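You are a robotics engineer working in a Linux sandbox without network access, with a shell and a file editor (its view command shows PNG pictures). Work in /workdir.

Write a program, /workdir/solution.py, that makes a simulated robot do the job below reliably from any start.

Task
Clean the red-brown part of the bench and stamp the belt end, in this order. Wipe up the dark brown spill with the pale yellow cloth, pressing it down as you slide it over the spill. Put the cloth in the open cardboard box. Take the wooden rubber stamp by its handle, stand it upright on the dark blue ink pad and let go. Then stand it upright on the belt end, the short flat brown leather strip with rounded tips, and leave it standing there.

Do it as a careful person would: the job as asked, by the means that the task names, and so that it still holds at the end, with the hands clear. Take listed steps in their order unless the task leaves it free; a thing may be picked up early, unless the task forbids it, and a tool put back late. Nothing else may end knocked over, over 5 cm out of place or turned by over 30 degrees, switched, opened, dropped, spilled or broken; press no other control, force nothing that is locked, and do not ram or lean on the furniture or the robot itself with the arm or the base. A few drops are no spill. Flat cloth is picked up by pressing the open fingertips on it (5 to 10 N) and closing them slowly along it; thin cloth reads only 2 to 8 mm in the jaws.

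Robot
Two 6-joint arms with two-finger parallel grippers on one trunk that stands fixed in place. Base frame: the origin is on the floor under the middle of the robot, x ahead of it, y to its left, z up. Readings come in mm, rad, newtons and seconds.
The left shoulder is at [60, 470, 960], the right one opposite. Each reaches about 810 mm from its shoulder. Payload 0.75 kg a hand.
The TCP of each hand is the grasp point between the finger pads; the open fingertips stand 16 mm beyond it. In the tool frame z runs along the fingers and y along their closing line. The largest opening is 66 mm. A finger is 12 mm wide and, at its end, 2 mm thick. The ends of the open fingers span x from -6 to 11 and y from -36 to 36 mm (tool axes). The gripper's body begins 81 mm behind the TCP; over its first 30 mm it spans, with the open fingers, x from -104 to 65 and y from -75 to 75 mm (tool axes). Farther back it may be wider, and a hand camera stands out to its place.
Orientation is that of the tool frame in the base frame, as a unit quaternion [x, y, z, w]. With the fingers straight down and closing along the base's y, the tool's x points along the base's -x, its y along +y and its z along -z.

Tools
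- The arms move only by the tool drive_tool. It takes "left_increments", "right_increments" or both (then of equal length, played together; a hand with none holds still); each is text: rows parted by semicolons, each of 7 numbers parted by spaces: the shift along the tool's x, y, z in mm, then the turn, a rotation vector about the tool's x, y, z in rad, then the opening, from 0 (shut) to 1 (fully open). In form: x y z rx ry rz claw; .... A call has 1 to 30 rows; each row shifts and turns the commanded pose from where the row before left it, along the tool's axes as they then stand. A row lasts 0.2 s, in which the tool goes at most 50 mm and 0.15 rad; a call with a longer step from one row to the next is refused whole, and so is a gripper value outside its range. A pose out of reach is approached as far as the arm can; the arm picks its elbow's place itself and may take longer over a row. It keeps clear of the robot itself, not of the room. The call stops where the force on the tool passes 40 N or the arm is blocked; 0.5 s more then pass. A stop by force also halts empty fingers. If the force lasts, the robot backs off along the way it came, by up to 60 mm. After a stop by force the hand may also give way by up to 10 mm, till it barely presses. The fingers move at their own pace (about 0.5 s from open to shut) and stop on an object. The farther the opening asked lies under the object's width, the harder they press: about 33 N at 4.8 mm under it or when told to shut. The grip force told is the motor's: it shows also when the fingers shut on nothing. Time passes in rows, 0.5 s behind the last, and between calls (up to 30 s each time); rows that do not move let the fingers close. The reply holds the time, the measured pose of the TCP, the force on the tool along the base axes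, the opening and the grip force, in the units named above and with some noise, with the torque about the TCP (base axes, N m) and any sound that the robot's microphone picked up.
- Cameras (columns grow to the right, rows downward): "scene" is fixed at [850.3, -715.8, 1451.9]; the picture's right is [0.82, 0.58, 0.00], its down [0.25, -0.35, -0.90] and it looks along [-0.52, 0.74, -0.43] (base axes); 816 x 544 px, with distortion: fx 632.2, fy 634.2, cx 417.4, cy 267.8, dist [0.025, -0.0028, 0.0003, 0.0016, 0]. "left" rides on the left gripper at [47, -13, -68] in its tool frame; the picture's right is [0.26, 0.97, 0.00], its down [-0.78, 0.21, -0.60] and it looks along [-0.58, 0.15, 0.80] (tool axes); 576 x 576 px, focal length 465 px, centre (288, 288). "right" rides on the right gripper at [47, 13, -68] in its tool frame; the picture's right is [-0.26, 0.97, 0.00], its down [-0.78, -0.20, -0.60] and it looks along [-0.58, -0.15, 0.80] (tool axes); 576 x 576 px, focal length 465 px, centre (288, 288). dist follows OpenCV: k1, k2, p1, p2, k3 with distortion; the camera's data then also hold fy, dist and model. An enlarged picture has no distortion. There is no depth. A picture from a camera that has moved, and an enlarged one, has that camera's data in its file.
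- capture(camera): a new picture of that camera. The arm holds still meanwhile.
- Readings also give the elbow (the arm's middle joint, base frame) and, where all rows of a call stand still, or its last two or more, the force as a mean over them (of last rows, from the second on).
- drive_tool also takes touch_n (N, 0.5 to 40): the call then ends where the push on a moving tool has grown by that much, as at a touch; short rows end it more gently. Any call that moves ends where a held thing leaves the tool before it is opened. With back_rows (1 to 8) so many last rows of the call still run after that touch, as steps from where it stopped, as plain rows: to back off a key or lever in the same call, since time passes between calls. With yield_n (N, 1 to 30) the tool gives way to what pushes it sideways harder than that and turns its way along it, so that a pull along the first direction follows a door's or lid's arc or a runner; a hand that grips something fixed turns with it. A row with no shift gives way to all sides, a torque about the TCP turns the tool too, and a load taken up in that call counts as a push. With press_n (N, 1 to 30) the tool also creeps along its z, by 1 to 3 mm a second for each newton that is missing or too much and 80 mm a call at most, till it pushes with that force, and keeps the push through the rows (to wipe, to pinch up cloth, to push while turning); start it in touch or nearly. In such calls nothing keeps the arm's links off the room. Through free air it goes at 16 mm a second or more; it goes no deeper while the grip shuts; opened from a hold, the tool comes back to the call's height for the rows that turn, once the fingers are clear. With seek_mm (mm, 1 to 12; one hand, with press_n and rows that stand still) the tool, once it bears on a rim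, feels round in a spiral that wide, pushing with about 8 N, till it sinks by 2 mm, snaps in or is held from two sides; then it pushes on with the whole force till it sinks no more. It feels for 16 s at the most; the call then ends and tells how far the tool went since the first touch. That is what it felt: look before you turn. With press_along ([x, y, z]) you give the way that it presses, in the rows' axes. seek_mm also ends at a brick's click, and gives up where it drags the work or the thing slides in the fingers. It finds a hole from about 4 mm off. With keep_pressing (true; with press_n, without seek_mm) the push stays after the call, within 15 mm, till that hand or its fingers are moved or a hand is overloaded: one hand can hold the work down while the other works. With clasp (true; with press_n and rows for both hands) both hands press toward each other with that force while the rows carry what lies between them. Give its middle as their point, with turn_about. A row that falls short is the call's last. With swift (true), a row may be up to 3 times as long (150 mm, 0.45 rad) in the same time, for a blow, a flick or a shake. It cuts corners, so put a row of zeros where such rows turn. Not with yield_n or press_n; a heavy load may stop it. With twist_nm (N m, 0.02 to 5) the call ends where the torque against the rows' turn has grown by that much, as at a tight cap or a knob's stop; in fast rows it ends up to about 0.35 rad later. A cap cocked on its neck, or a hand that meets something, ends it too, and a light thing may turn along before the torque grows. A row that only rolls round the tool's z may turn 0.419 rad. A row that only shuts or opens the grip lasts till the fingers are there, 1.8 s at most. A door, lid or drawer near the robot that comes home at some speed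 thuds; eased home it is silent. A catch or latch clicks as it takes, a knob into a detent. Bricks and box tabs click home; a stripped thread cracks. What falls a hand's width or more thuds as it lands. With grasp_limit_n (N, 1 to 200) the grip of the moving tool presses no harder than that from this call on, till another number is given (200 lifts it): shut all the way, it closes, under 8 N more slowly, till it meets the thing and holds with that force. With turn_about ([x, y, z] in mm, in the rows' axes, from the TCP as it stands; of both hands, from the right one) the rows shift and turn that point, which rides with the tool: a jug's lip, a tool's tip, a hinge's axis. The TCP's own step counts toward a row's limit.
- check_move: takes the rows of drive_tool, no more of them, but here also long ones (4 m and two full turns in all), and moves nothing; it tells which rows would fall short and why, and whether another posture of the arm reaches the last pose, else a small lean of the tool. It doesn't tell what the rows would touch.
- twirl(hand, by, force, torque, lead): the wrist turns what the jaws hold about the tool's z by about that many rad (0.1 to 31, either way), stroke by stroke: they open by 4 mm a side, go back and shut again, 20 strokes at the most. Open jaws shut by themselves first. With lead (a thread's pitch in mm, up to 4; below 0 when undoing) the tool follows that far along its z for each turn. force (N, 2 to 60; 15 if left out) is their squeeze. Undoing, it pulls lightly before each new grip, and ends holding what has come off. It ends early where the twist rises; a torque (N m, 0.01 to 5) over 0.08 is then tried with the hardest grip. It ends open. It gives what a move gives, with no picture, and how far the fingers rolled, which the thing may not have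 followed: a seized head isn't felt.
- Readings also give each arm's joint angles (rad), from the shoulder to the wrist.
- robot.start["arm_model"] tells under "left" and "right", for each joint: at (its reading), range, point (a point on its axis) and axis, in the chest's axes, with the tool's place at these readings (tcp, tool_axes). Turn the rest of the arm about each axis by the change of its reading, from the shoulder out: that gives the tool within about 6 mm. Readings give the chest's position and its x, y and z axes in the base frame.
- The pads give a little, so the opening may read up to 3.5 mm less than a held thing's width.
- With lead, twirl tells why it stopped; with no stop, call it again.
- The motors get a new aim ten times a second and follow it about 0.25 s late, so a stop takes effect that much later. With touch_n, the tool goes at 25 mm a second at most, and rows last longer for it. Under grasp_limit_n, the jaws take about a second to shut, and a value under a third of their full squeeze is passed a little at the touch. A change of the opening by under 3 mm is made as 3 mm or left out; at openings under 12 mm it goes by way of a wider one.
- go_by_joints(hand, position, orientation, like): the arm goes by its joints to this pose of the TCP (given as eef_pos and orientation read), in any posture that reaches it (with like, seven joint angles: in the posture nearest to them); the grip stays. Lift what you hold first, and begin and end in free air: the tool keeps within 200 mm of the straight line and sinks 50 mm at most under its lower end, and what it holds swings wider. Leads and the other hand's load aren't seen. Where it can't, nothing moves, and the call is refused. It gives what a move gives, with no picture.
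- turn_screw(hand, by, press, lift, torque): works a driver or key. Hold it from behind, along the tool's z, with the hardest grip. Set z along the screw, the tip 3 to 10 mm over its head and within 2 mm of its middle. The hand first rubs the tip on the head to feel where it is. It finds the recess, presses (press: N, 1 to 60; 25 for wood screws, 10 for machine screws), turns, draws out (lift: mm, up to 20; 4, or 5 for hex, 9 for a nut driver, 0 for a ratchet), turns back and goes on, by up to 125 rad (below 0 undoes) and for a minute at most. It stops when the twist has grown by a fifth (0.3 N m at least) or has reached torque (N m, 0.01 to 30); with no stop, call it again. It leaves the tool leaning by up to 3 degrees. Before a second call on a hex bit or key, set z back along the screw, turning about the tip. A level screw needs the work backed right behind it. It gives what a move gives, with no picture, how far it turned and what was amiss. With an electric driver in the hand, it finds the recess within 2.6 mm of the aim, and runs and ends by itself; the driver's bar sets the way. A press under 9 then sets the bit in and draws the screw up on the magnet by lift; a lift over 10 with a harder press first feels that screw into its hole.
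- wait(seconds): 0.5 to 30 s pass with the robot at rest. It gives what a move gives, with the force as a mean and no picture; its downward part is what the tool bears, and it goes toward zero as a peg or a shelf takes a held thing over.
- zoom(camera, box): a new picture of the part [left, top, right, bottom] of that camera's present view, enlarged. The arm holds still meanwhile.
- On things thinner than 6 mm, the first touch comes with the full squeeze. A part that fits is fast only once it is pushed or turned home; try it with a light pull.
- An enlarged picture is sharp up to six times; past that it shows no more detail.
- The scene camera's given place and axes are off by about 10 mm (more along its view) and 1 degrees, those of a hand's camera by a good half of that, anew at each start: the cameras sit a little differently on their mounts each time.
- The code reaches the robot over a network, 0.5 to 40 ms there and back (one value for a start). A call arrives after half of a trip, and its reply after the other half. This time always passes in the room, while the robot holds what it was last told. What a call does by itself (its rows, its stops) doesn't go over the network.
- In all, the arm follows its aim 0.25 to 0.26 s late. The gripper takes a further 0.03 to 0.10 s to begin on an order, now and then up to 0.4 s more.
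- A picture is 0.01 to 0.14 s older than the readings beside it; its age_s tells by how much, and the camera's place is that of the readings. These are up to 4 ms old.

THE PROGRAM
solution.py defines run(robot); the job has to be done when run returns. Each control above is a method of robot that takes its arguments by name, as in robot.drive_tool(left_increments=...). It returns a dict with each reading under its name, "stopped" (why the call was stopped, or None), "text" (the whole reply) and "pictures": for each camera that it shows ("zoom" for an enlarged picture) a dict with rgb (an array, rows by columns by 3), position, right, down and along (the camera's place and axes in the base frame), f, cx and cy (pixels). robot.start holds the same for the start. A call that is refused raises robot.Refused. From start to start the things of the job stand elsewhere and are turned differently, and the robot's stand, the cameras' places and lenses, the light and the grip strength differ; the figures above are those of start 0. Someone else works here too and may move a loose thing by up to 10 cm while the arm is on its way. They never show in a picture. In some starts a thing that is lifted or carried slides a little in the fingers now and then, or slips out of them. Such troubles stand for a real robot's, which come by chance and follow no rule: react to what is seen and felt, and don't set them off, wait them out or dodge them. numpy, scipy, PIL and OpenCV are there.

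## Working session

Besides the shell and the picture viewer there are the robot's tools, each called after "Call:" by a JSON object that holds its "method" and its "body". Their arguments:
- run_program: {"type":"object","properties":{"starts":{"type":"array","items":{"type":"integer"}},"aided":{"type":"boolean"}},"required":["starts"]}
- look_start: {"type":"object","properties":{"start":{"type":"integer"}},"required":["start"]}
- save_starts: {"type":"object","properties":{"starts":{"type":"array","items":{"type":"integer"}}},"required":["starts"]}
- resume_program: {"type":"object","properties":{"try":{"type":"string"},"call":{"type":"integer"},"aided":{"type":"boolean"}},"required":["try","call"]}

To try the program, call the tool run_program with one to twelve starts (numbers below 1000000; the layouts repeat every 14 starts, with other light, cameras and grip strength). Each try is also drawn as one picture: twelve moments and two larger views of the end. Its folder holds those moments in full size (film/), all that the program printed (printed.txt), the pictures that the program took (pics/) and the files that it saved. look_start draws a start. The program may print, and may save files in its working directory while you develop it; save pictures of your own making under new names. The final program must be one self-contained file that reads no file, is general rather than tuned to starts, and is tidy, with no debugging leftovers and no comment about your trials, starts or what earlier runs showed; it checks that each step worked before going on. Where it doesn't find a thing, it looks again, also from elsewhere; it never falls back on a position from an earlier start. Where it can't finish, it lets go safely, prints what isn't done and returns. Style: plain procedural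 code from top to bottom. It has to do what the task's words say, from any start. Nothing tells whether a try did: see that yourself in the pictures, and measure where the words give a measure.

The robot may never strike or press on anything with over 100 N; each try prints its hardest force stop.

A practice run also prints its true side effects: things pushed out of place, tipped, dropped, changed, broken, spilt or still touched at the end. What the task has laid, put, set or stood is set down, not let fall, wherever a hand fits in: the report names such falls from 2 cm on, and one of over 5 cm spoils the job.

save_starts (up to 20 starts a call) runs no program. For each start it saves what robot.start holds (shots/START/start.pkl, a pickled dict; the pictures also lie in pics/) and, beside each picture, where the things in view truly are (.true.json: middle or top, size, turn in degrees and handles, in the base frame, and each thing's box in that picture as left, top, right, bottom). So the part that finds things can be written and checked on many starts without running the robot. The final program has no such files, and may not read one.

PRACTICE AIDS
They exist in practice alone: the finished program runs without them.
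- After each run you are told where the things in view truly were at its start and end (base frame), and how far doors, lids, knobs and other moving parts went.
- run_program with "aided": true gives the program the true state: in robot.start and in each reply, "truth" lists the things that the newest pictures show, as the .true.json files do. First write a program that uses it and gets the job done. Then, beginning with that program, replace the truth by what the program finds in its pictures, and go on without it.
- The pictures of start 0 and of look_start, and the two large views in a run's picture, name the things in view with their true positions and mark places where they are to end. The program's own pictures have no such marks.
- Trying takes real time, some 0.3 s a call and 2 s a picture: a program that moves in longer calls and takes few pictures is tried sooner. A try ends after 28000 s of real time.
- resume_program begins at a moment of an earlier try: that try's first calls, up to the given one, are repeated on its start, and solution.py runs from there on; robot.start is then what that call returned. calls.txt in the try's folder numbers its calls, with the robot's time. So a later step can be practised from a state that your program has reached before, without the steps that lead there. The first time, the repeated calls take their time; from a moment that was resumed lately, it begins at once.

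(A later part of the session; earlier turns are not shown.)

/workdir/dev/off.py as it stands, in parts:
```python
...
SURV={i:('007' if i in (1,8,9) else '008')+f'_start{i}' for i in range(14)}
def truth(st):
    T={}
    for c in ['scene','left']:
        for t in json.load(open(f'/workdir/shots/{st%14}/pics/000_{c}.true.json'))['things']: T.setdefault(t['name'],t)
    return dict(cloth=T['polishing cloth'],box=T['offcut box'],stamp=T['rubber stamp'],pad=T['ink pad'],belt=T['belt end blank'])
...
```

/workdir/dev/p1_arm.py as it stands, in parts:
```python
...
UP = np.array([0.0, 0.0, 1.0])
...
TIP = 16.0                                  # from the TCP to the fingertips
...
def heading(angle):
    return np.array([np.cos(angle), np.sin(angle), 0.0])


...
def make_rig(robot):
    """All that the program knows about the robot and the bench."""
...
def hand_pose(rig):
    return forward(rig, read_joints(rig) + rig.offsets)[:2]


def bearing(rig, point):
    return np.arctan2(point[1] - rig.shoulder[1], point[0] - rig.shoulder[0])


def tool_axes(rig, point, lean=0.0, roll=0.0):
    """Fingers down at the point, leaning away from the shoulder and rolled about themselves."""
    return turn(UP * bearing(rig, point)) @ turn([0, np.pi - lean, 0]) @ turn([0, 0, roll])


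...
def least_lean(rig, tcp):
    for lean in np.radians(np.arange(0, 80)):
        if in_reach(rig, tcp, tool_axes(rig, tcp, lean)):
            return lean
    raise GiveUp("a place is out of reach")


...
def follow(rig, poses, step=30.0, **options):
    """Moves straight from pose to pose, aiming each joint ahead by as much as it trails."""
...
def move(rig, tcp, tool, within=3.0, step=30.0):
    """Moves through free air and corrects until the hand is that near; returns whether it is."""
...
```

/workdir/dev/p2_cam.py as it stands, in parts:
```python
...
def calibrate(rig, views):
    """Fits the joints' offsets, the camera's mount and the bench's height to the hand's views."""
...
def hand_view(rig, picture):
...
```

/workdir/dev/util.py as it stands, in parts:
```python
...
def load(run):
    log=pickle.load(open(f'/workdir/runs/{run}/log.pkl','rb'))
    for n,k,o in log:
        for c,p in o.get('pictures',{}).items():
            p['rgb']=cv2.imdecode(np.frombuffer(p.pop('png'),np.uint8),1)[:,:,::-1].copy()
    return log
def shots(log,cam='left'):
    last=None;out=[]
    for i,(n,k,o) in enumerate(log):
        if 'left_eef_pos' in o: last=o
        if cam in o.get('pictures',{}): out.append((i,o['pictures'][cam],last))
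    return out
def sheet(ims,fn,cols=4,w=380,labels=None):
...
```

```bash
cd /workdir; cat dev/p2_cam.py; cat dev/util.py dev/off.py dev/logwrap.py; ls runs; cat solution.py | head -80
```

```text
# ---------------------------------------------------------------- pictures and calibration

BENCH_GUESS = 885.0
MAP_CORNER, MAP_SIZE = np.array([180.0, -280.0]), np.array([760.0, 860.0])   # what the arm can reach
TIP_CORNERS = np.array([[5.0, -33.0, TIP], [-5.0, -33.0, TIP], [5.0, 33.0, TIP], [-5.0, 33.0, TIP]])


def camera_of(picture):
    axes = np.array([picture["right"], picture["down"], picture["along"]], float).T
    return np.array(picture["position"], float), Rotation.from_matrix(axes).as_matrix()


def make_view(picture, place, axes):
    lens = np.array([[picture["f"], 0, picture["cx"] - 0.5], [0, picture["f"], picture["cy"] - 0.5], [0, 0, 1]])
    rgb = np.ascontiguousarray(picture["rgb"][:, :, :3])
    return SimpleNamespace(rgb=rgb, lens=lens, place=place, axes=axes, clear=np.ones(rgb.shape[:2], np.uint8))


def project(view, points):
    pixels = (points - view.place) @ view.axes @ view.lens.T
    return pixels[..., :2] / np.maximum(pixels[..., 2:], 1e-6)


def cast(view, pixels, z):
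    """Where the rays through the pixels meet the level plane at z."""
    rays = np.c_[pixels, np.ones(len(pixels))] @ np.linalg.inv(view.lens).T @ view.axes.T
    return view.place + rays * ((z - view.place[2]) / rays[:, 2:])


def from_above(view, image, z, scale, corner=MAP_CORNER, size=MAP_SIZE):
    """The image laid on the level plane at z, at scale mm a pixel; columns run along x, rows along y."""
    x, y, height = view.place
    to_pixels = view.lens @ view.axes.T @ [[scale, 0, corner[0] - x], [0, scale, corner[1] - y], [0, 0, z - height]]
    columns, rows = (size / scale).astype(int)
    laid = cv2.warpPerspective(image, to_pixels, (columns, rows), flags=cv2.INTER_LINEAR | cv2.WARP_INVERSE_MAP)
    laid[np.add.outer(to_pixels[2, 1] * np.arange(rows), to_pixels[2, 0] * np.arange(columns)) + to_pixels[2, 2] <= 0] = 0
    return laid


def disc(diameter):
    return cv2.getStructuringElement(cv2.MORPH_ELLIPSE, (int(diameter) | 1, int(diameter) | 1))


def find_grain(rig, view):
    """Marks the features of the red-brown wood in the view."""
    scale = 0.8
    rgb = from_above(view, view.rgb, rig.bench, scale).astype(np.float32) + 1
    wood = ((rgb[..., 0] > 60) & (rgb[..., 1] < 0.72 * rgb[..., 0])).astype(np.uint8)
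    wood = cv2.erode(cv2.morphologyEx(wood, cv2.MORPH_CLOSE, disc(7)), disc(11))
    grey = np.log(rgb[..., 0] + rgb[..., 1])
    grey = 128 + 600 * (cv2.GaussianBlur(grey, (0, 0), 0.8) - cv2.GaussianBlur(grey, (0, 0), 8))
    sift = cv2.SIFT_create(contrastThreshold=0.03, edgeThreshold=12)
    keys, view.marks = sift.detectAndCompute(np.clip(grey, 0, 255).astype(np.uint8), wood)
    view.spots = np.array([key.pt for key in keys]).reshape(-1, 2) * scale + MAP_CORNER
    view.pixels = project(view, np.c_[view.spots, np.full(len(keys), rig.bench)])


def match_grain(a, b):
    """The pixels of both views that show the same spots of the bench, or None."""
    if min(len(a.spots), len(b.spots)) < 20:
        return None
    near = (cdist(a.spots, b.spots) < 90).astype(np.uint8)
    found = cv2.BFMatcher().knnMatch(a.marks, b.marks, k=2, mask=near)
    pairs = np.array([(m[0].queryIdx, m[0].trainIdx) for m in found
                      if len(m) == 2 and m[0].distance < 0.8 * m[1].distance])
    if len(pairs) < 20:
        return None
    _, agree = cv2.findHomography(a.spots[pairs[:, 0]], b.spots[pairs[:, 1]], cv2.RANSAC, 1.0)
    if agree is None or agree.sum() < 20:
        return None
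    pairs = pairs[agree[:, 0] > 0]
    pairs = pairs[::len(pairs) // 80 + 1]
    return a.pixels[pairs[:, 0]], b.pixels[pairs[:, 1]]


def find_fingers(views):
    """The open fingers' mask and the four corners of their tips; the fingers are dark in every view."""
    bright = cv2.GaussianBlur(np.max([view.rgb[..., 0] for view in views], axis=0), (0, 0), 0.7)
    level = (np.percentile(bright, 8) + np.percentile(bright, 60)) / 2
    dark = cv2.morphologyEx((bright < level).astype(np.uint8), cv2.MORPH_OPEN, disc(3))
    _, labels = cv2.connectedComponents(dark)
    mask, corners = np.zeros_like(dark), []
    for column, ways in ((2, [(1, -0.8), (1, 0.27)]), (-3, [(-0.45, -1), (-1, -0.15)])):
        along_edge = labels[:, column][labels[:, column] > 0]
        if not len(along_edge):
            raise GiveUp("the fingers don't show in the hand's camera")
        finger = (labels == np.bincount(along_edge).argmax()).astype(np.uint8)
        outline = max(cv2.findContours(finger, cv2.RETR_EXTERNAL, cv2.CHAIN_APPROX_NONE)[0], key=len)[:, 0]
        cv2.fillPoly(mask, [outline], 1)
        for way in np.array(ways):
            out = outline @ way / np.linalg.norm(way)
            corners.append(outline[out > out.max() - 0.7].mean(axis=0))
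    return mask, np.array(corners)


def calibrate(rig, views):
    """Fits the joints' offsets, the camera's mount and the bench's height to the hand's views."""
    for view in views:
        find_grain(rig, view)
    matches = [(a, b, match_grain(a, b)) for i, a in enumerate(views) for b in views[:i]]
    matches = [(a, b, *pixels) for a, b, pixels in matches if pixels]
    if len(matches) < len(views):
        raise GiveUp("the bench's grain can't be followed from picture to picture")
    rig.fingers, corners = find_fingers(views)
    (mount_place, mount_axes), bench = rig.mount, rig.bench
    spread = np.r_[np.radians([0.01, 0.7, 0.7, 2, 2, 3]), 5, 5, 5, np.radians([0.7, 0.7, 0.7]), 30]

    def misfit(errors):
        change = errors * spread
        rig.offsets, rig.bench = change[:6], bench + change[12]
        rig.mount = (mount_place + change[6:9], turn(change[9:12]) @ mount_axes)
        for view in views:
            view.place, view.axes = hand_camera(rig, view.joints)
        in_tool = SimpleNamespace(lens=views[0].lens, place=rig.mount[0], axes=rig.mount[1])
        grain = [project(b, cast(a, in_a, rig.bench)) - in_b for a, b, in_a, in_b in matches]
        return np.r_[errors, (project(in_tool, TIP_CORNERS) - corners).ravel() / 1.5, np.vstack(grain).ravel() / 1.5]

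    rough = least_squares(misfit, np.zeros(13), loss="soft_l1", max_nfev=15)
    fit = least_squares(misfit, rough.x, loss="cauchy", f_scale=1.5, max_nfev=15)
    if np.median(np.abs(misfit(fit.x)[21:])) > 1.0:
        raise GiveUp("the hand's pictures don't fit together")
    rig.dbg = (fit.x * spread, misfit(fit.x), corners, len(matches))


def hand_camera(rig, joints):
    tcp, tool = forward(rig, joints + rig.offsets)[:2]
    return tcp + tool @ rig.mount[0], tool @ rig.mount[1]


def hand_view(rig, picture):
    place, axes = camera_of(picture)
    tool = axes @ rig.given_mount[1].T
    joints = inverse(rig, place - tool @ rig.given_mount[0], tool, read_joints(rig))
    view = make_view(picture, *hand_camera(rig, joints))
    view.joints = joints
    return view


import pickle,cv2,numpy as np,json,glob
from scipy.spatial.transform import Rotation as Rot
def load(run):
    log=pickle.load(open(f'/workdir/runs/{run}/log.pkl','rb'))
    for n,k,o in log:
        for c,p in o.get('pictures',{}).items():
            p['rgb']=cv2.imdecode(np.frombuffer(p.pop('png'),np.uint8),1)[:,:,::-1].copy()
    return log
def shots(log,cam='left'):
    last=None;out=[]
    for i,(n,k,o) in enumerate(log):
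        if 'left_eef_pos' in o: last=o
        if cam in o.get('pictures',{}): out.append((i,o['pictures'][cam],last))
    return out
def sheet(ims,fn,cols=4,w=380,labels=None):
    o=[]
    for i,im in enumerate(ims):
        if im.ndim==2: im=np.dstack([im]*3)
        im=cv2.resize(np.ascontiguousarray(im[:,:,::-1]).astype(np.uint8),(w,int(w*ims[0].shape[0]/ims[0].shape[1])),interpolation=cv2.INTER_AREA)
        cv2.putText(im,str(labels[i] if labels else i),(4,18),0,0.6,(0,255,0),2); o.append(im)
    while len(o)%cols: o.append(o[0]*0)
    cv2.imwrite(fn,np.vstack([np.hstack(o[i:i+cols]) for i in range(0,len(o),cols)]),[1,90])
# offline helpers: calibrate from a logged run
from util import *
import time,os,types,sys
np.set_printoptions(suppress=True,linewidth=200,precision=2)
def module(*parts):
    m=types.ModuleType('sol'); exec(compile(''.join(open('/workdir/dev/'+p).read() for p in parts),'sol','exec'),m.__dict__); return m
SURV={i:('007' if i in (1,8,9) else '008')+f'_start{i}' for i in range(14)}
def truth(st):
    T={}
    for c in ['scene','left']:
        for t in json.load(open(f'/workdir/shots/{st%14}/pics/000_{c}.true.json'))['things']: T.setdefault(t['name'],t)
    return dict(cloth=T['polishing cloth'],box=T['offcut box'],stamp=T['rubber stamp'],pad=T['ink pad'],belt=T['belt end blank'])
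def rig_views(m,run,n=8):
    L=load(run); rig=m.make_rig(types.SimpleNamespace(start=L[0][2])); V=[]
    for i,p,r in shots(L)[:n]:
        rig.reading=r; V.append(m.hand_view(rig,p))
    m.calibrate(rig,V)
    return L,rig,V

# ---- development wrapper (not part of the final program) ----
import pickle as _pk
class _Log:
    def __init__(s, r):
        s._r = r; s.start = r.start; s.Refused = r.Refused; s.log = [('start', {}, s._pack(r.start))]
    def _pack(s, out):
        o = dict(out)
        o['pictures'] = {}
        for c, p in (out.get('pictures') or {}).items():
            q = dict(p); q['png'] = cv2.imencode('.png', np.ascontiguousarray(q.pop('rgb')[:, :, ::-1]))[1].tobytes(); o['pictures'][c] = q
        return o
    def __getattr__(s, n):
        f = getattr(s._r, n)
        def g(**k):
            out = f(**k); s.log.append((n, k, s._pack(out))); return out
        return g
_run = run
def run(robot):
    r = _Log(robot)
    try:
        _run(r)
    finally:
        _pk.dump(r.log, open('log.pkl', 'wb'))
002_start0
002_start1
003_start0
003_start1
004_start14
005_start6
006_start1
006_start8
006_start9
007_start1
007_start8
007_start9
008_start0
008_start10
008_start11
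008_start12
008_start13
008_start2
008_start3
008_start4
008_start5
008_start6
008_start7
import numpy as np, cv2, time
from scipy.spatial.transform import Rotation as Rot
SH=np.array([60,470,960.])
class S: pass
def pose(r=None):
    r=r or S.r
    return np.array(r['left_eef_pos']), Rot.from_quat(r['left_orientation']).as_matrix()
def orient(p,tilt=0,roll=0):
    az=np.arctan2(p[1]-SH[1],p[0]-SH[0])
    return (Rot.from_euler('z',az)*Rot.from_euler('y',np.pi-np.radians(tilt))*Rot.from_euler('z',np.radians(roll))).as_matrix()
def need(p,lim=590):
    for t in np.arange(0,80,0.5):
        if np.linalg.norm(p-200*orient(p,t)[:,2]-SH)<lim: return t
def rows(p0,R0,p1,R1,claw,step=30,turn=0.12):
    rv=Rot.from_matrix(R0.T@R1).as_rotvec()
    n=int(max(1,np.ceil(np.linalg.norm(p1-p0)/step),np.ceil(np.linalg.norm(rv)/turn)))
    out=[];R=R0
    for i in range(n):
        out.append([*(R.T@(p1-p0)/n),*(rv/n),claw]); R=R@Rot.from_rotvec(rv/n).as_matrix()
    return out
def txt(rs): return '; '.join(' '.join('%.5f'%v for v in r) for r in rs)
def drive(rs,tag='',**k):
    S.r=r=S.robot.drive_tool(left_increments=txt(rs),**k); S.claw=rs[-1][6]
    print('%-8s t%.1f'%(tag,r['time']),r['left_eef_pos'],'F',r['left_wrist_force'],'w',r['left_width'],r['left_finger_force'],r['stopped'] or '',[l for l in r['text'].split('\n') if not l.startswith(('left_','right_','chest','time','left joints','truth'))] or '')
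    return r
def goto(t,R,tol=3,step=30,n=4,tag='go',**k):
    for i in range(n):
        p,Q=pose()
        if i and np.linalg.norm(t-p)<tol: break
        drive(rows(p,Q,t,R,S.claw,step),tag,**k)
def spy(p,half=130):
    c=S.robot.start['pictures']['scene']; d=np.array(p)-c['position']; z=d@c['along']
    u=c['cx']+c['f']*(d@c['right'])/z; v=c['cy']+c['f']*(d@c['down'])/z; h=half*c['f']/z
    u=np.clip(u,1.5*h,816-1.5*h); v=np.clip(v,h,544-h)
    return S.robot.zoom(camera='scene',box=[int(u-1.5*h),int(v-h),int(u+1.5*h),int(v+h)])
def truth(r,name):
    T=r['truth']; T=T['things'] if isinstance(T,dict) else T
    return [t for t in T if t['name']==name][0]
def V(*a): return np.array(a,float)
J6=[0,1,3,4,5,6]
def setup(robot):
    m=robot.start['arm_model']['left']; ch=np.array(robot.start['chest position'])
    S.q0=np.array(m['at'])[J6]; S.pt=np.array(m['point'])[J6]+ch; S.ax=np.array(m['axis'])[J6]; S.ax/=np.linalg.norm(S.ax,axis=1)[:,None]
    S.p0=np.array(m['tcp'])+ch; S.R0=Rot.from_matrix(np.array(m['tool_axes']).T).as_matrix()
def fk(q):
    R=np.eye(3);t=np.zeros(3);A=[];O=[]
    for a,o,d in zip(S.ax,S.pt,q-S.q0):
        A.append(R@a);O.append(R@o+t); E=cv2.Rodrigues(a*d)[0]; t=t+R@(o-E@o); R=R@E
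    p=R@S.p0+t; A=np.array(A)
    return p,R@S.R0,np.vstack([np.cross(A,p-np.array(O)).T,A.T])
def ik(p,R,q):
    q=np.array(q,float)
    for i in range(40):
        a,B,J=fk(q); e=np.r_[p-a,Rot.from_matrix(R@B.T).as_rotvec()]
        d=np.linalg.solve(J,e); q+=d*min(1,0.3/(abs(d).max()+1e-12))
        if abs(d).max()<1e-7: break
    return q
def qread(r=None):
    r=r or S.r
    return ik(*pose(r),np.array(r['left_joint angles'])[J6])
import pickle
def run(robot):
    S.robot=robot; S.r=robot.start; S.claw=1; setup(robot)
    p,R=pose(); rec=[]; rng=np.random.RandomState(1)
    def go(t,Rt,step=30):
        nonlocal p,R
        S.r=robot.drive_tool(left_increments=txt(rows(p,R,t,Rt,1,step))); p,R=t,Rt
        q=qread(); a=(ik(p,R,q),q,np.r_[S.r['left_wrist_force'],S.r['left_wrist_torque']])
        rec.append(a)
    def polar(az,r,z): return V(60+r*np.cos(np.radians(az)),470+r*np.sin(np.radians(az)),z)
    for az,r,z,tilt,roll in [(-28,290,1180,0,0),(-52,300,1160,0,-10),(-47,430,1130,0,10),(-45,520,1110,25,0),(-35,440,1100,0,50),(-18,430,1120,-5,0),(-30,400,1090,0,-35)]:
        t=polar(az,r,z); go(t,orient(t,tilt,roll)); robot.capture(camera='left')
    t=polar(-20,250,1180); go(t,orient(t,0,0))
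    robot.capture(camera='scene'); spy(V(540,120,900),230)
    if False:
        for az,r,z,tilt in [(-50,440,1020,0),(-20,500,1030,0),(-30,660,1020,32),(-45,700,1040,45)]:
            c=polar(az,r,z)
            for k in range(25):
                t=c+rng.uniform(-1,1,3)*rng.choice([5,15,25])*V(.6,.6,1); go(t,orient(t,tilt+rng.uniform(-3,3),rng.uniform(-3,3)),rng.choice([5,30]) if k else 30)
        for k in range(4):
```

```bash
cd /workdir; cat dev/tipfit2.py; cat dev/exp3.py; cat dev/exp4.py; nproc; free -g; python -c "import cv2,scipy,numpy;print(cv2.__version__,scipy.__version__,numpy.__version__)"; cat shots/0/pics/000_scene.true.json
```

```text
from off import *
from scipy.optimize import least_squares
m=module('p1_arm.py','p2_cam.py'); D=pickle.load(open('tips.pkl','rb')); D=[D[i] for i in (0,1,3,4,6,8,10,11,12)]
def tips(x): return np.array([[x[0]+x[1],-x[2],x[3]],[x[0]-x[1],-x[2],x[3]],[x[0]+x[1],x[2],x[3]],[x[0]-x[1],x[2],x[3]]])+[0,x[4],0]
def res(x):
    T=tips(x); r=[]
    for i,(mt,c,b,g,K) in enumerate(D):
        e=x[5+2*i:7+2*i]; tool=m.turn([0,0,e[0]*0.01])
        v=types.SimpleNamespace(lens=K,place=tool@mt[0]+[0,0,e[1]],axes=tool@mt[1])
        r+=[(m.project(v,T)-c).ravel()/1.5,e/[3,1.5]]
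    return np.concatenate(r)
s=least_squares(res,np.r_[0,5,33,16,0,np.zeros(18)],loss='soft_l1'); print(s.x[:5]); print(res(s.x).reshape(9,10).round(1))
def run(robot):
    S.robot=robot; S.r=robot.start; S.claw=1
    st=truth(robot.start,'rubber stamp'); pad=truth(robot.start,'ink pad'); belt=truth(robot.start,'belt end blank')
    c=robot.start['pictures']['scene']
    t=V(420,230,1100)
    def yawR(a): return (Rot.from_euler('z',a)*Rot.from_euler('y',np.pi)).as_matrix()
    d=t-c['position']; a=np.arctan2(d[1],d[0])
    for k in (0,1,2):
        b=(a+k*np.pi/2+np.pi/2+0.5)%np.pi-np.pi/2-0.5 if k<2 else -0.5
        goto(t,yawR(b),tol=5); spy(t+V(0,0,90),135)
    s=np.array(st['centre']); s[2]=963
    R=orient(s,0)
    goto(s+V(0,0,90),R,tol=4); robot.capture(camera='left')
    goto(s+V(0,0,40),R,tol=2,step=10); robot.capture(camera='left');  spy(s-V(0,0,35),55)
    goto(s+V(0,0,-12),R,tol=2,step=8); robot.capture(camera='left'); spy(s-V(0,0,20),70)
    drive([[0]*6+[0.6],[0]*6+[0.45],[0]*6+[0],[0]*6+[0]],'grip',grasp_limit_n=20); robot.capture(camera='left'); spy(s-V(0,0,20),70)
    goto(s+V(0,0,30),R,n=1,step=8); robot.capture(camera='left'); spy(s+V(0,0,10),70)
    for o,z in ((pad,899),(belt,889)):
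        q=np.array(o['centre']); q[2]=z+66
        az=np.degrees(np.arctan2(q[1]-470,q[0]-60))
        want=np.degrees(np.arctan2(s[1]-470,s[0]-60))+o['yaw']-st['yaw']
        want=(want-az+90)%180-90+az
        R=yawR(np.radians(want)); print('roll',want-az)
        goto(q+V(0,0,40),R,tol=3); robot.capture(camera='left')
        goto(q+V(0,0,12),R,tol=2,step=6); robot.capture(camera='left'); spy(q-V(0,0,30),70)
        for i in range(10):
            p,Q=pose(); drive(rows(p,Q,p-V(0,0,3),Q,0,1.5),'down')
            if i in (4,9): robot.capture(camera='left'); spy(q-V(0,0,30),70)
        drive([[0]*6+[0.5],[0]*6+[1]],'open'); robot.capture(camera='left'); spy(q-V(0,0,30),70)
        if o is pad:
            goto(q,R,tol=2,step=6); drive([[0]*6+[0.6],[0]*6+[0.45],[0]*6+[0],[0]*6+[0]],'grip')
        goto(q+V(0,0,60),R,n=1,step=8)
    robot.capture(camera='left')
import pickle
def run(robot):
    S.robot=robot; S.r=robot.start; S.claw=1; setup(robot)
    p,R=pose(); rec=[]; rng=np.random.RandomState(1)
    def go(t,Rt,step=30):
        nonlocal p,R
        S.r=robot.drive_tool(left_increments=txt(rows(p,R,t,Rt,1,step))); p,R=t,Rt
        q=qread(); a=(ik(p,R,q),q,np.r_[S.r['left_wrist_force'],S.r['left_wrist_torque']])
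        rec.append(a)
    def polar(az,r,z): return V(60+r*np.cos(np.radians(az)),470+r*np.sin(np.radians(az)),z)
    for az,r,z,tilt,roll in [(-28,290,1180,0,0),(-52,300,1160,0,-10),(-47,430,1130,0,10),(-45,520,1110,25,0),(-35,440,1100,0,50),(-18,430,1120,-5,0),(-30,400,1090,0,-35)]:
        t=polar(az,r,z); go(t,orient(t,tilt,roll)); robot.capture(camera='left')
    t=polar(-20,250,1180); go(t,orient(t,0,0))
    robot.capture(camera='scene'); spy(V(540,120,900),230)
    if False:
        for az,r,z,tilt in [(-50,440,1020,0),(-20,500,1030,0),(-30,660,1020,32),(-45,700,1040,45)]:
            c=polar(az,r,z)
            for k in range(25):
                t=c+rng.uniform(-1,1,3)*rng.choice([5,15,25])*V(.6,.6,1); go(t,orient(t,tilt+rng.uniform(-3,3),rng.uniform(-3,3)),rng.choice([5,30]) if k else 30)
        for k in range(4):
            t=polar(-30+5*k,450+20*k,1080-10*k); Rt=orient(t,0)
            S.r=robot.go_by_joints(hand='left',position=list(t),orientation=list(Rot.from_matrix(Rt).as_quat()),like=S.r['left_joint angles']); print(S.r['time'],np.round(pose()[0]-t,1),S.r['left_wrist_force'])
            p,R=t,Rt; go(t,Rt);  print(np.round(pose()[0]-t,1))
    pickle.dump(rec,open('rec.pkl','wb'))
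2
               total        used        free      shared  buff/cache   available
Mem:               3           0           3           0           0           3
Swap:              0           0           0
4.12.0 1.16.1 2.3.5
{"time_s": 0.0, "things": [{"name": "polishing cloth", "centre": [736.0, 224.0, 886.0], "corners": [[833.0, 226.0, 888.0], [732.0, 319.0, 886.0], [636.0, 221.0, 886.0], [737.0, 128.0, 886.0]], "top_z": 888.0, "own_corners": [[636.0, 221.0, 886.0], [737.0, 128.0, 886.0], [833.0, 226.0, 888.0], [732.0, 319.0, 886.0]], "lies_open": 1.0, "box": [661, 322, 801, 381]}, {"name": "offcut box", "centre": [536.0, -48.0, 920.0], "size": [200.0, 140.0, 70.0], "yaw": 6.0, "tilt": 0, "foot_top_z": [885.0, 955.0], "box": [442, 310, 618, 446]}, {"name": "rubber stamp", "centre": [542.0, 310.0, 924.0], "size": [62.0, 30.0, 78.0], "yaw": 172.0, "tilt": 0, "foot_top_z": [885.0, 963.0], "box": [605, 252, 645, 301]}, {"name": "ink pad", "centre": [452.0, 128.0, 892.0], "size": [90.0, 60.0, 14.0], "yaw": 24.0, "tilt": 0, "foot_top_z": [885.0, 899.0], "box": [505, 304, 560, 329]}, {"name": "belt end blank", "centre": [361.0, 78.0, 887.0], "size": [160.0, 38.0, 4.0], "yaw": -45.0, "tilt": 0, "foot_top_z": [885.0, 889.0], "box": [452, 293, 481, 332]}, {"name": "small leather offcut", "centre": [489.0, -21.0, 890.0], "size": [70.0, 48.0, 2.0], "yaw": 23.0, "tilt": 0, "foot_top_z": [889.0, 891.0], "box": [488, 358, 532, 379]}]}
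```

View /workdir/start0/pics/000_scene.png

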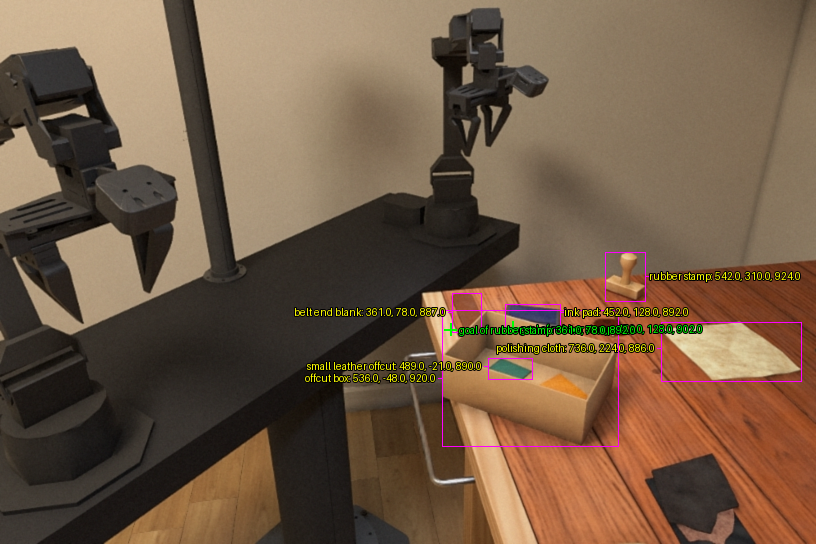

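```bash
cd /workdir/dev; cat > v1.py <<'E'
from off import *
st=int(sys.argv[1]); L=load(SURV[st] if len(sys.argv)<3 else sys.argv[2]); S=shots(L)
sheet([p['rgb'] for i,p,r in S][:12],'a.jpg',4,480)
E
python v1.py 0; python - <<'E'
from off import *
for s in range(14):
    T=truth(s); print(s,{k:(v['centre'][:2],v.get('yaw')) for k,v in T.items()})
E
```

```text
0 {'cloth': ([736.0, 224.0], None), 'box': ([536.0, -48.0], 6.0), 'stamp': ([542.0, 310.0], 172.0), 'pad': ([452.0, 128.0], 24.0), 'belt': ([361.0, 78.0], -45.0)}
1 {'cloth': ([701.0, 259.0], None), 'box': ([466.0, -12.0], 35.0), 'stamp': ([576.0, 348.0], 41.0), 'pad': ([392.0, 206.0], -70.0), 'belt': ([325.0, 113.0], -45.0)}
2 {'cloth': ([701.0, 259.0], None), 'box': ([489.0, -6.0], -103.0), 'stamp': ([503.0, 394.0], -25.0), 'pad': ([373.0, 225.0], -72.0), 'belt': ([325.0, 113.0], -45.0)}
3 {'cloth': ([701.0, 259.0], None), 'box': ([549.0, -21.0], 38.0), 'stamp': ([576.0, 297.0], 156.0), 'pad': ([445.0, 124.0], -56.0), 'belt': ([325.0, 113.0], -45.0)}
4 {'cloth': ([701.0, 259.0], None), 'box': ([515.0, -28.0], 33.0), 'stamp': ([549.0, 356.0], -73.0), 'pad': ([432.0, 125.0], -35.0), 'belt': ([325.0, 113.0], -45.0)}
5 {'cloth': ([701.0, 259.0], None), 'box': ([559.0, -85.0], 132.0), 'stamp': ([539.0, 410.0], 146.0), 'pad': ([448.0, 107.0], 138.0), 'belt': ([325.0, 113.0], -45.0)}
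6 {'cloth': ([701.0, 259.0], None), 'box': ([512.0, -76.0], -51.0), 'stamp': ([515.0, 364.0], -60.0), 'pad': ([413.0, 264.0], 123.0), 'belt': ([325.0, 113.0], -45.0)}
7 {'cloth': ([701.0, 259.0], None), 'box': ([510.0, -6.0], -109.0), 'stamp': ([564.0, 316.0], -73.0), 'pad': ([394.0, 258.0], -69.0), 'belt': ([325.0, 113.0], -45.0)}
8 {'cloth': ([701.0, 259.0], None), 'box': ([535.0, -30.0], -48.0), 'stamp': ([511.0, 346.0], 128.0), 'pad': ([371.0, 205.0], -115.0), 'belt': ([325.0, 113.0], -45.0)}
9 {'cloth': ([701.0, 259.0], None), 'box': ([523.0, -23.0], -125.0), 'stamp': ([506.0, 342.0], -166.0), 'pad': ([409.0, 283.0], 142.0), 'belt': ([325.0, 113.0], -45.0)}
10 {'cloth': ([701.0, 259.0], None), 'box': ([484.0, -34.0], 40.0), 'stamp': ([605.0, 343.0], -66.0), 'pad': ([417.0, 266.0], 86.0), 'belt': ([325.0, 113.0], -45.0)}
11 {'cloth': ([701.0, 259.0], None), 'box': ([555.0, -33.0], -146.0), 'stamp': ([538.0, 332.0], 43.0), 'pad': ([422.0, 286.0], 89.0), 'belt': ([325.0, 113.0], -45.0)}
12 {'cloth': ([736.0, 224.0], None), 'box': ([605.0, -55.0], 55.0), 'stamp': ([547.0, 354.0], -154.0), 'pad': ([441.0, 130.0], -35.0), 'belt': ([361.0, 78.0], -45.0)}
13 {'cloth': ([736.0, 224.0], None), 'box': ([558.0, -35.0], -39.0), 'stamp': ([504.0, 251.0], -132.0), 'pad': ([448.0, 120.0], 117.0), 'belt': ([361.0, 78.0], -45.0)}
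```

View /workdir/dev/a.jpg

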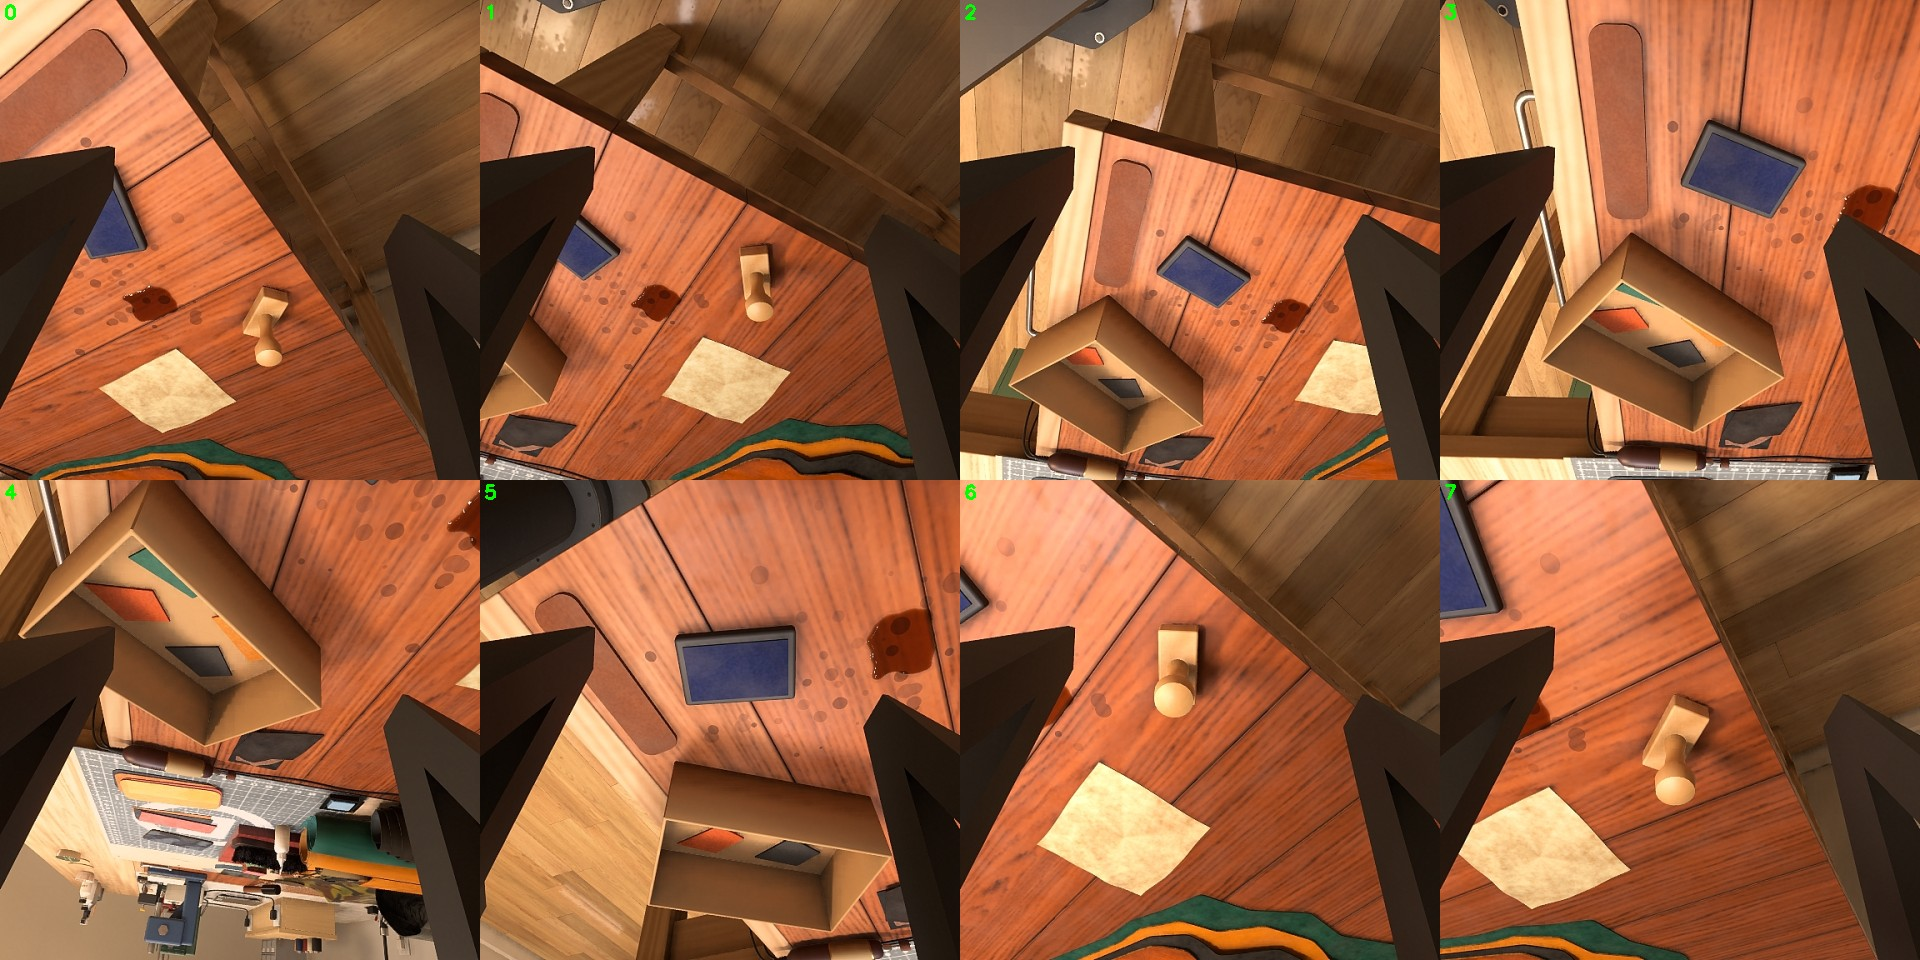

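```bash
cd /workdir/dev; python - <<'E'
s=open('p2_cam.py').read()
s=s.replace("TIP_CORNERS = np.array([[5.0, -33.0, TIP], [-5.0, -33.0, TIP], [5.0, 33.0, TIP], [-5.0, 33.0, TIP]])",
"TIP_CORNERS = np.array([[5.3, -34.3, 21.0], [-5.0, -34.3, 21.0], [5.3, 36.9, 21.0], [-5.0, 36.9, 21.0]])")
open('p2_cam.py','w').write(s)
E
cat > build.sh <<'E'
#!/bin/bash
# usage: build.sh part1 part2 ...  -> /workdir/solution.py
cd /workdir/dev; cat "$@" > ../solution.py; python -m py_compile ../solution.py && wc -l ../solution.py
E
chmod +x build.sh
cat > exp5.py <<'E'

SURVEY = [(-28, 290, 295, 0, 0), (-52, 300, 275, 0, -10), (-47, 430, 245, 0, 10), (-45, 520, 225, 25, 0),
          (-35, 440, 215, 0, 50), (-18, 430, 235, -5, 0), (-30, 400, 205, 0, -35)]
import time
def snap(rig):
    rig.reading = rig.robot.wait(seconds=0.5)
    return hand_view(rig, rig.robot.capture(camera="left")["pictures"]["left"])
def mv(rig,tag,tcp,tool,**k):
    n=len(rig.robot.log); ok=move(rig,tcp,tool,**k)
    errs=[]
    keep=rig.reading
    for nm,kw,o in rig.robot.log[n:]:
        rig.reading=o; a,A=hand_pose(rig); errs.append((a-tcp).round(1).tolist())
    rig.reading=keep
    print(tag,ok,errs,keep['stopped'])
def run(robot):
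    np.set_printoptions(suppress=True,precision=2,linewidth=200)
    rig=make_rig(robot); views=[hand_view(rig,robot.start['pictures']['left'])]
    for az,r,h,lean,roll in SURVEY:
        tcp=rig.shoulder*[1,1,0]+r*heading(np.radians(az))+UP*(rig.bench+h)
        follow(rig,[(tcp,tool_axes(rig,tcp,np.radians(lean),np.radians(roll)))]); views.append(snap(rig))
    t=time.process_time(); calibrate(rig,views); print('cal',time.process_time()-t,rig.bench,np.degrees(rig.offsets),rig.dbg[0][6:9],rig.dbg[1][13:21]*1.5,np.median(np.abs(rig.dbg[1][21:]))*1.5)
    robot.capture(camera='scene')
    T={t['name']:t for t in robot.start['truth']}
    for name,h,back in (('polishing cloth',120,60),('offcut box',170,90),('rubber stamp',150,40),('rubber stamp',115,0),('ink pad',130,40),('belt end blank',130,40)):
        if name not in T: continue
        c=np.array(T[name]['centre'],float); c[2]=rig.bench+h; c-=back*heading(bearing(rig,c))
        mv(rig,name,c,tool_axes(rig,c,least_lean(rig,c)),within=2.0); snap(rig)
E
./build.sh p1_arm.py p2_cam.py exp5.py logwrap.py
```

```text
369 ../solution.py
```

Call:
{"method": "run_program", "body": {"starts": [15,26], "aided": true}}

```text
start 15: the program ran to its end; ended at 47 s after 44 calls; force stops 0; side effects: none; picture: runs/009_start15/film.png
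truly, at the start (base frame, mm): polishing cloth middle [701.0, 259.0, 886.0], its own corners [[600.0, 256.0, 886.0], [702.0, 163.0, 886.0], [798.0, 261.0, 888.0], [697.0, 354.0, 886.0]], 100% lying open; offcut box middle [466.0, -12.0, 920.0], turned 35.0 degrees; rubber stamp middle [576.0, 348.0, 924.0], turned 41.0 degrees; ink pad middle [392.0, 206.0, 892.0], turned -70.0 degrees; belt end blank middle [325.0, 113.0, 887.0], turned -45.0 degrees; small leather offcut middle [486.0, 40.0, 890.0], turned 31.0 degrees; small leather offcut middle [412.0, -12.0, 890.0], turned 52.0 degrees
truly, at the end (base frame, mm): polishing cloth middle [701.0, 259.0, 886.0], its own corners [[600.0, 256.0, 886.0], [702.0, 163.0, 886.0], [798.0, 261.0, 888.0], [697.0, 354.0, 886.0]], 100% lying open; offcut box middle [466.0, -12.0, 920.0], turned 35.0 degrees; rubber stamp middle [576.0, 348.0, 924.0], turned 41.0 degrees; ink pad middle [392.0, 206.0, 892.0], turned -70.0 degrees; belt end blank middle [325.0, 113.0, 887.0], turned -45.0 degrees; small leather offcut middle [412.0, -12.0, 890.0], turned 52.0 degrees; small leather offcut middle [486.0, 40.0, 890.0], turned 31.0 degrees; small leather offcut middle [448.0, -63.0, 890.0], turned 33.0 degrees; small leather offcut middle [521.0, -11.0, 890.0], turned 36.0 degrees
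truly, parts that move: rotary tool switch slides from 0 (shut) to 7 (open) mm: 0 at the start, 0 to 0 on the way, 0 at the end
cal 4.0700987479999995 885.3534974216943 [-0.    0.32 -0.54 -1.15  1.95 -4.03] [-5.27  6.02  7.75] [1.78 5.19 0.05 4.64 1.07 6.2  0.23 6.7 ] 0.27472604782829535
polishing cloth True [[1.1, -2.3, -5.4], [-0.0, 0.6, 1.2]] None
offcut box True [[-0.3, -0.8, -0.1]] None
rubber stamp True [[0.6, 1.8, -0.3]] None
rubber stamp True [[-1.0, -0.6, -0.2]] None
ink pad True [[0.5, 1.0, 3.2], [-1.7, -1.1, 0.9], [-0.1, 0.0, -0.5]] None
belt end blank True [[-0.7, 0.5, -2.1], [0.1, 0.1, -0.3]] None

start 26: the program ran to its end; ended at 49 s after 46 calls; force stops 0; side effects: none; picture: runs/009_start26/film.png
truly, at the start (base frame, mm): polishing cloth middle [736.0, 224.0, 886.0], its own corners [[636.0, 221.0, 886.0], [737.0, 128.0, 886.0], [833.0, 226.0, 888.0], [732.0, 319.0, 886.0]], 100% lying open; offcut box middle [605.0, -55.0, 920.0], turned 55.0 degrees; rubber stamp middle [547.0, 354.0, 924.0], turned -154.0 degrees; ink pad middle [441.0, 130.0, 892.0], turned -35.0 degrees; belt end blank middle [361.0, 78.0, 887.0], turned -45.0 degrees
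truly, at the end (base frame, mm): polishing cloth middle [736.0, 224.0, 886.0], its own corners [[636.0, 221.0, 886.0], [737.0, 128.0, 886.0], [833.0, 226.0, 888.0], [732.0, 319.0, 886.0]], 100% lying open; offcut box middle [605.0, -55.0, 920.0], turned 55.0 degrees; rubber stamp middle [547.0, 354.0, 924.0], turned -154.0 degrees; ink pad middle [441.0, 130.0, 892.0], turned -35.0 degrees; belt end blank middle [361.0, 78.0, 887.0], turned -45.0 degrees; small leather offcut middle [606.0, 0.0, 890.0], turned 51.0 degrees
truly, parts that move: rotary tool switch slides from 0 (shut) to 7 (open) mm: 0 at the start, 0 to 0 on the way, 0 at the end; sanding drum turns from 0 (shut) to 360 (open) degrees: 0 at the start, 0 to 0 on the way, 0 at the end
cal 3.896170779 886.2859744085214 [ 0.    0.15 -0.67  0.84 -1.04 -1.49] [ 6.63 -5.3  -7.31] [-0.82 -1.52 -1.95 -0.08  3.76 -0.08  4.16 -0.77] 0.2112294352673132
polishing cloth True [[1.3, -1.4, -12.0], [0.6, -0.8, 5.9], [-2.0, -1.3, -1.2], [-1.0, 1.8, -2.4], [0.5, -0.3, -0.7]] None
offcut box True [[-0.7, 0.5, 1.5]] None
rubber stamp True [[0.4, 1.7, 2.2], [-0.2, 0.3, -0.6]] None
rubber stamp True [[-1.6, 0.5, -0.8]] None
ink pad True [[-1.3, -1.5, -0.2]] None
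belt end blank True [[-1.7, 0.6, 1.8], [1.2, -0.7, 0.9]] None
```

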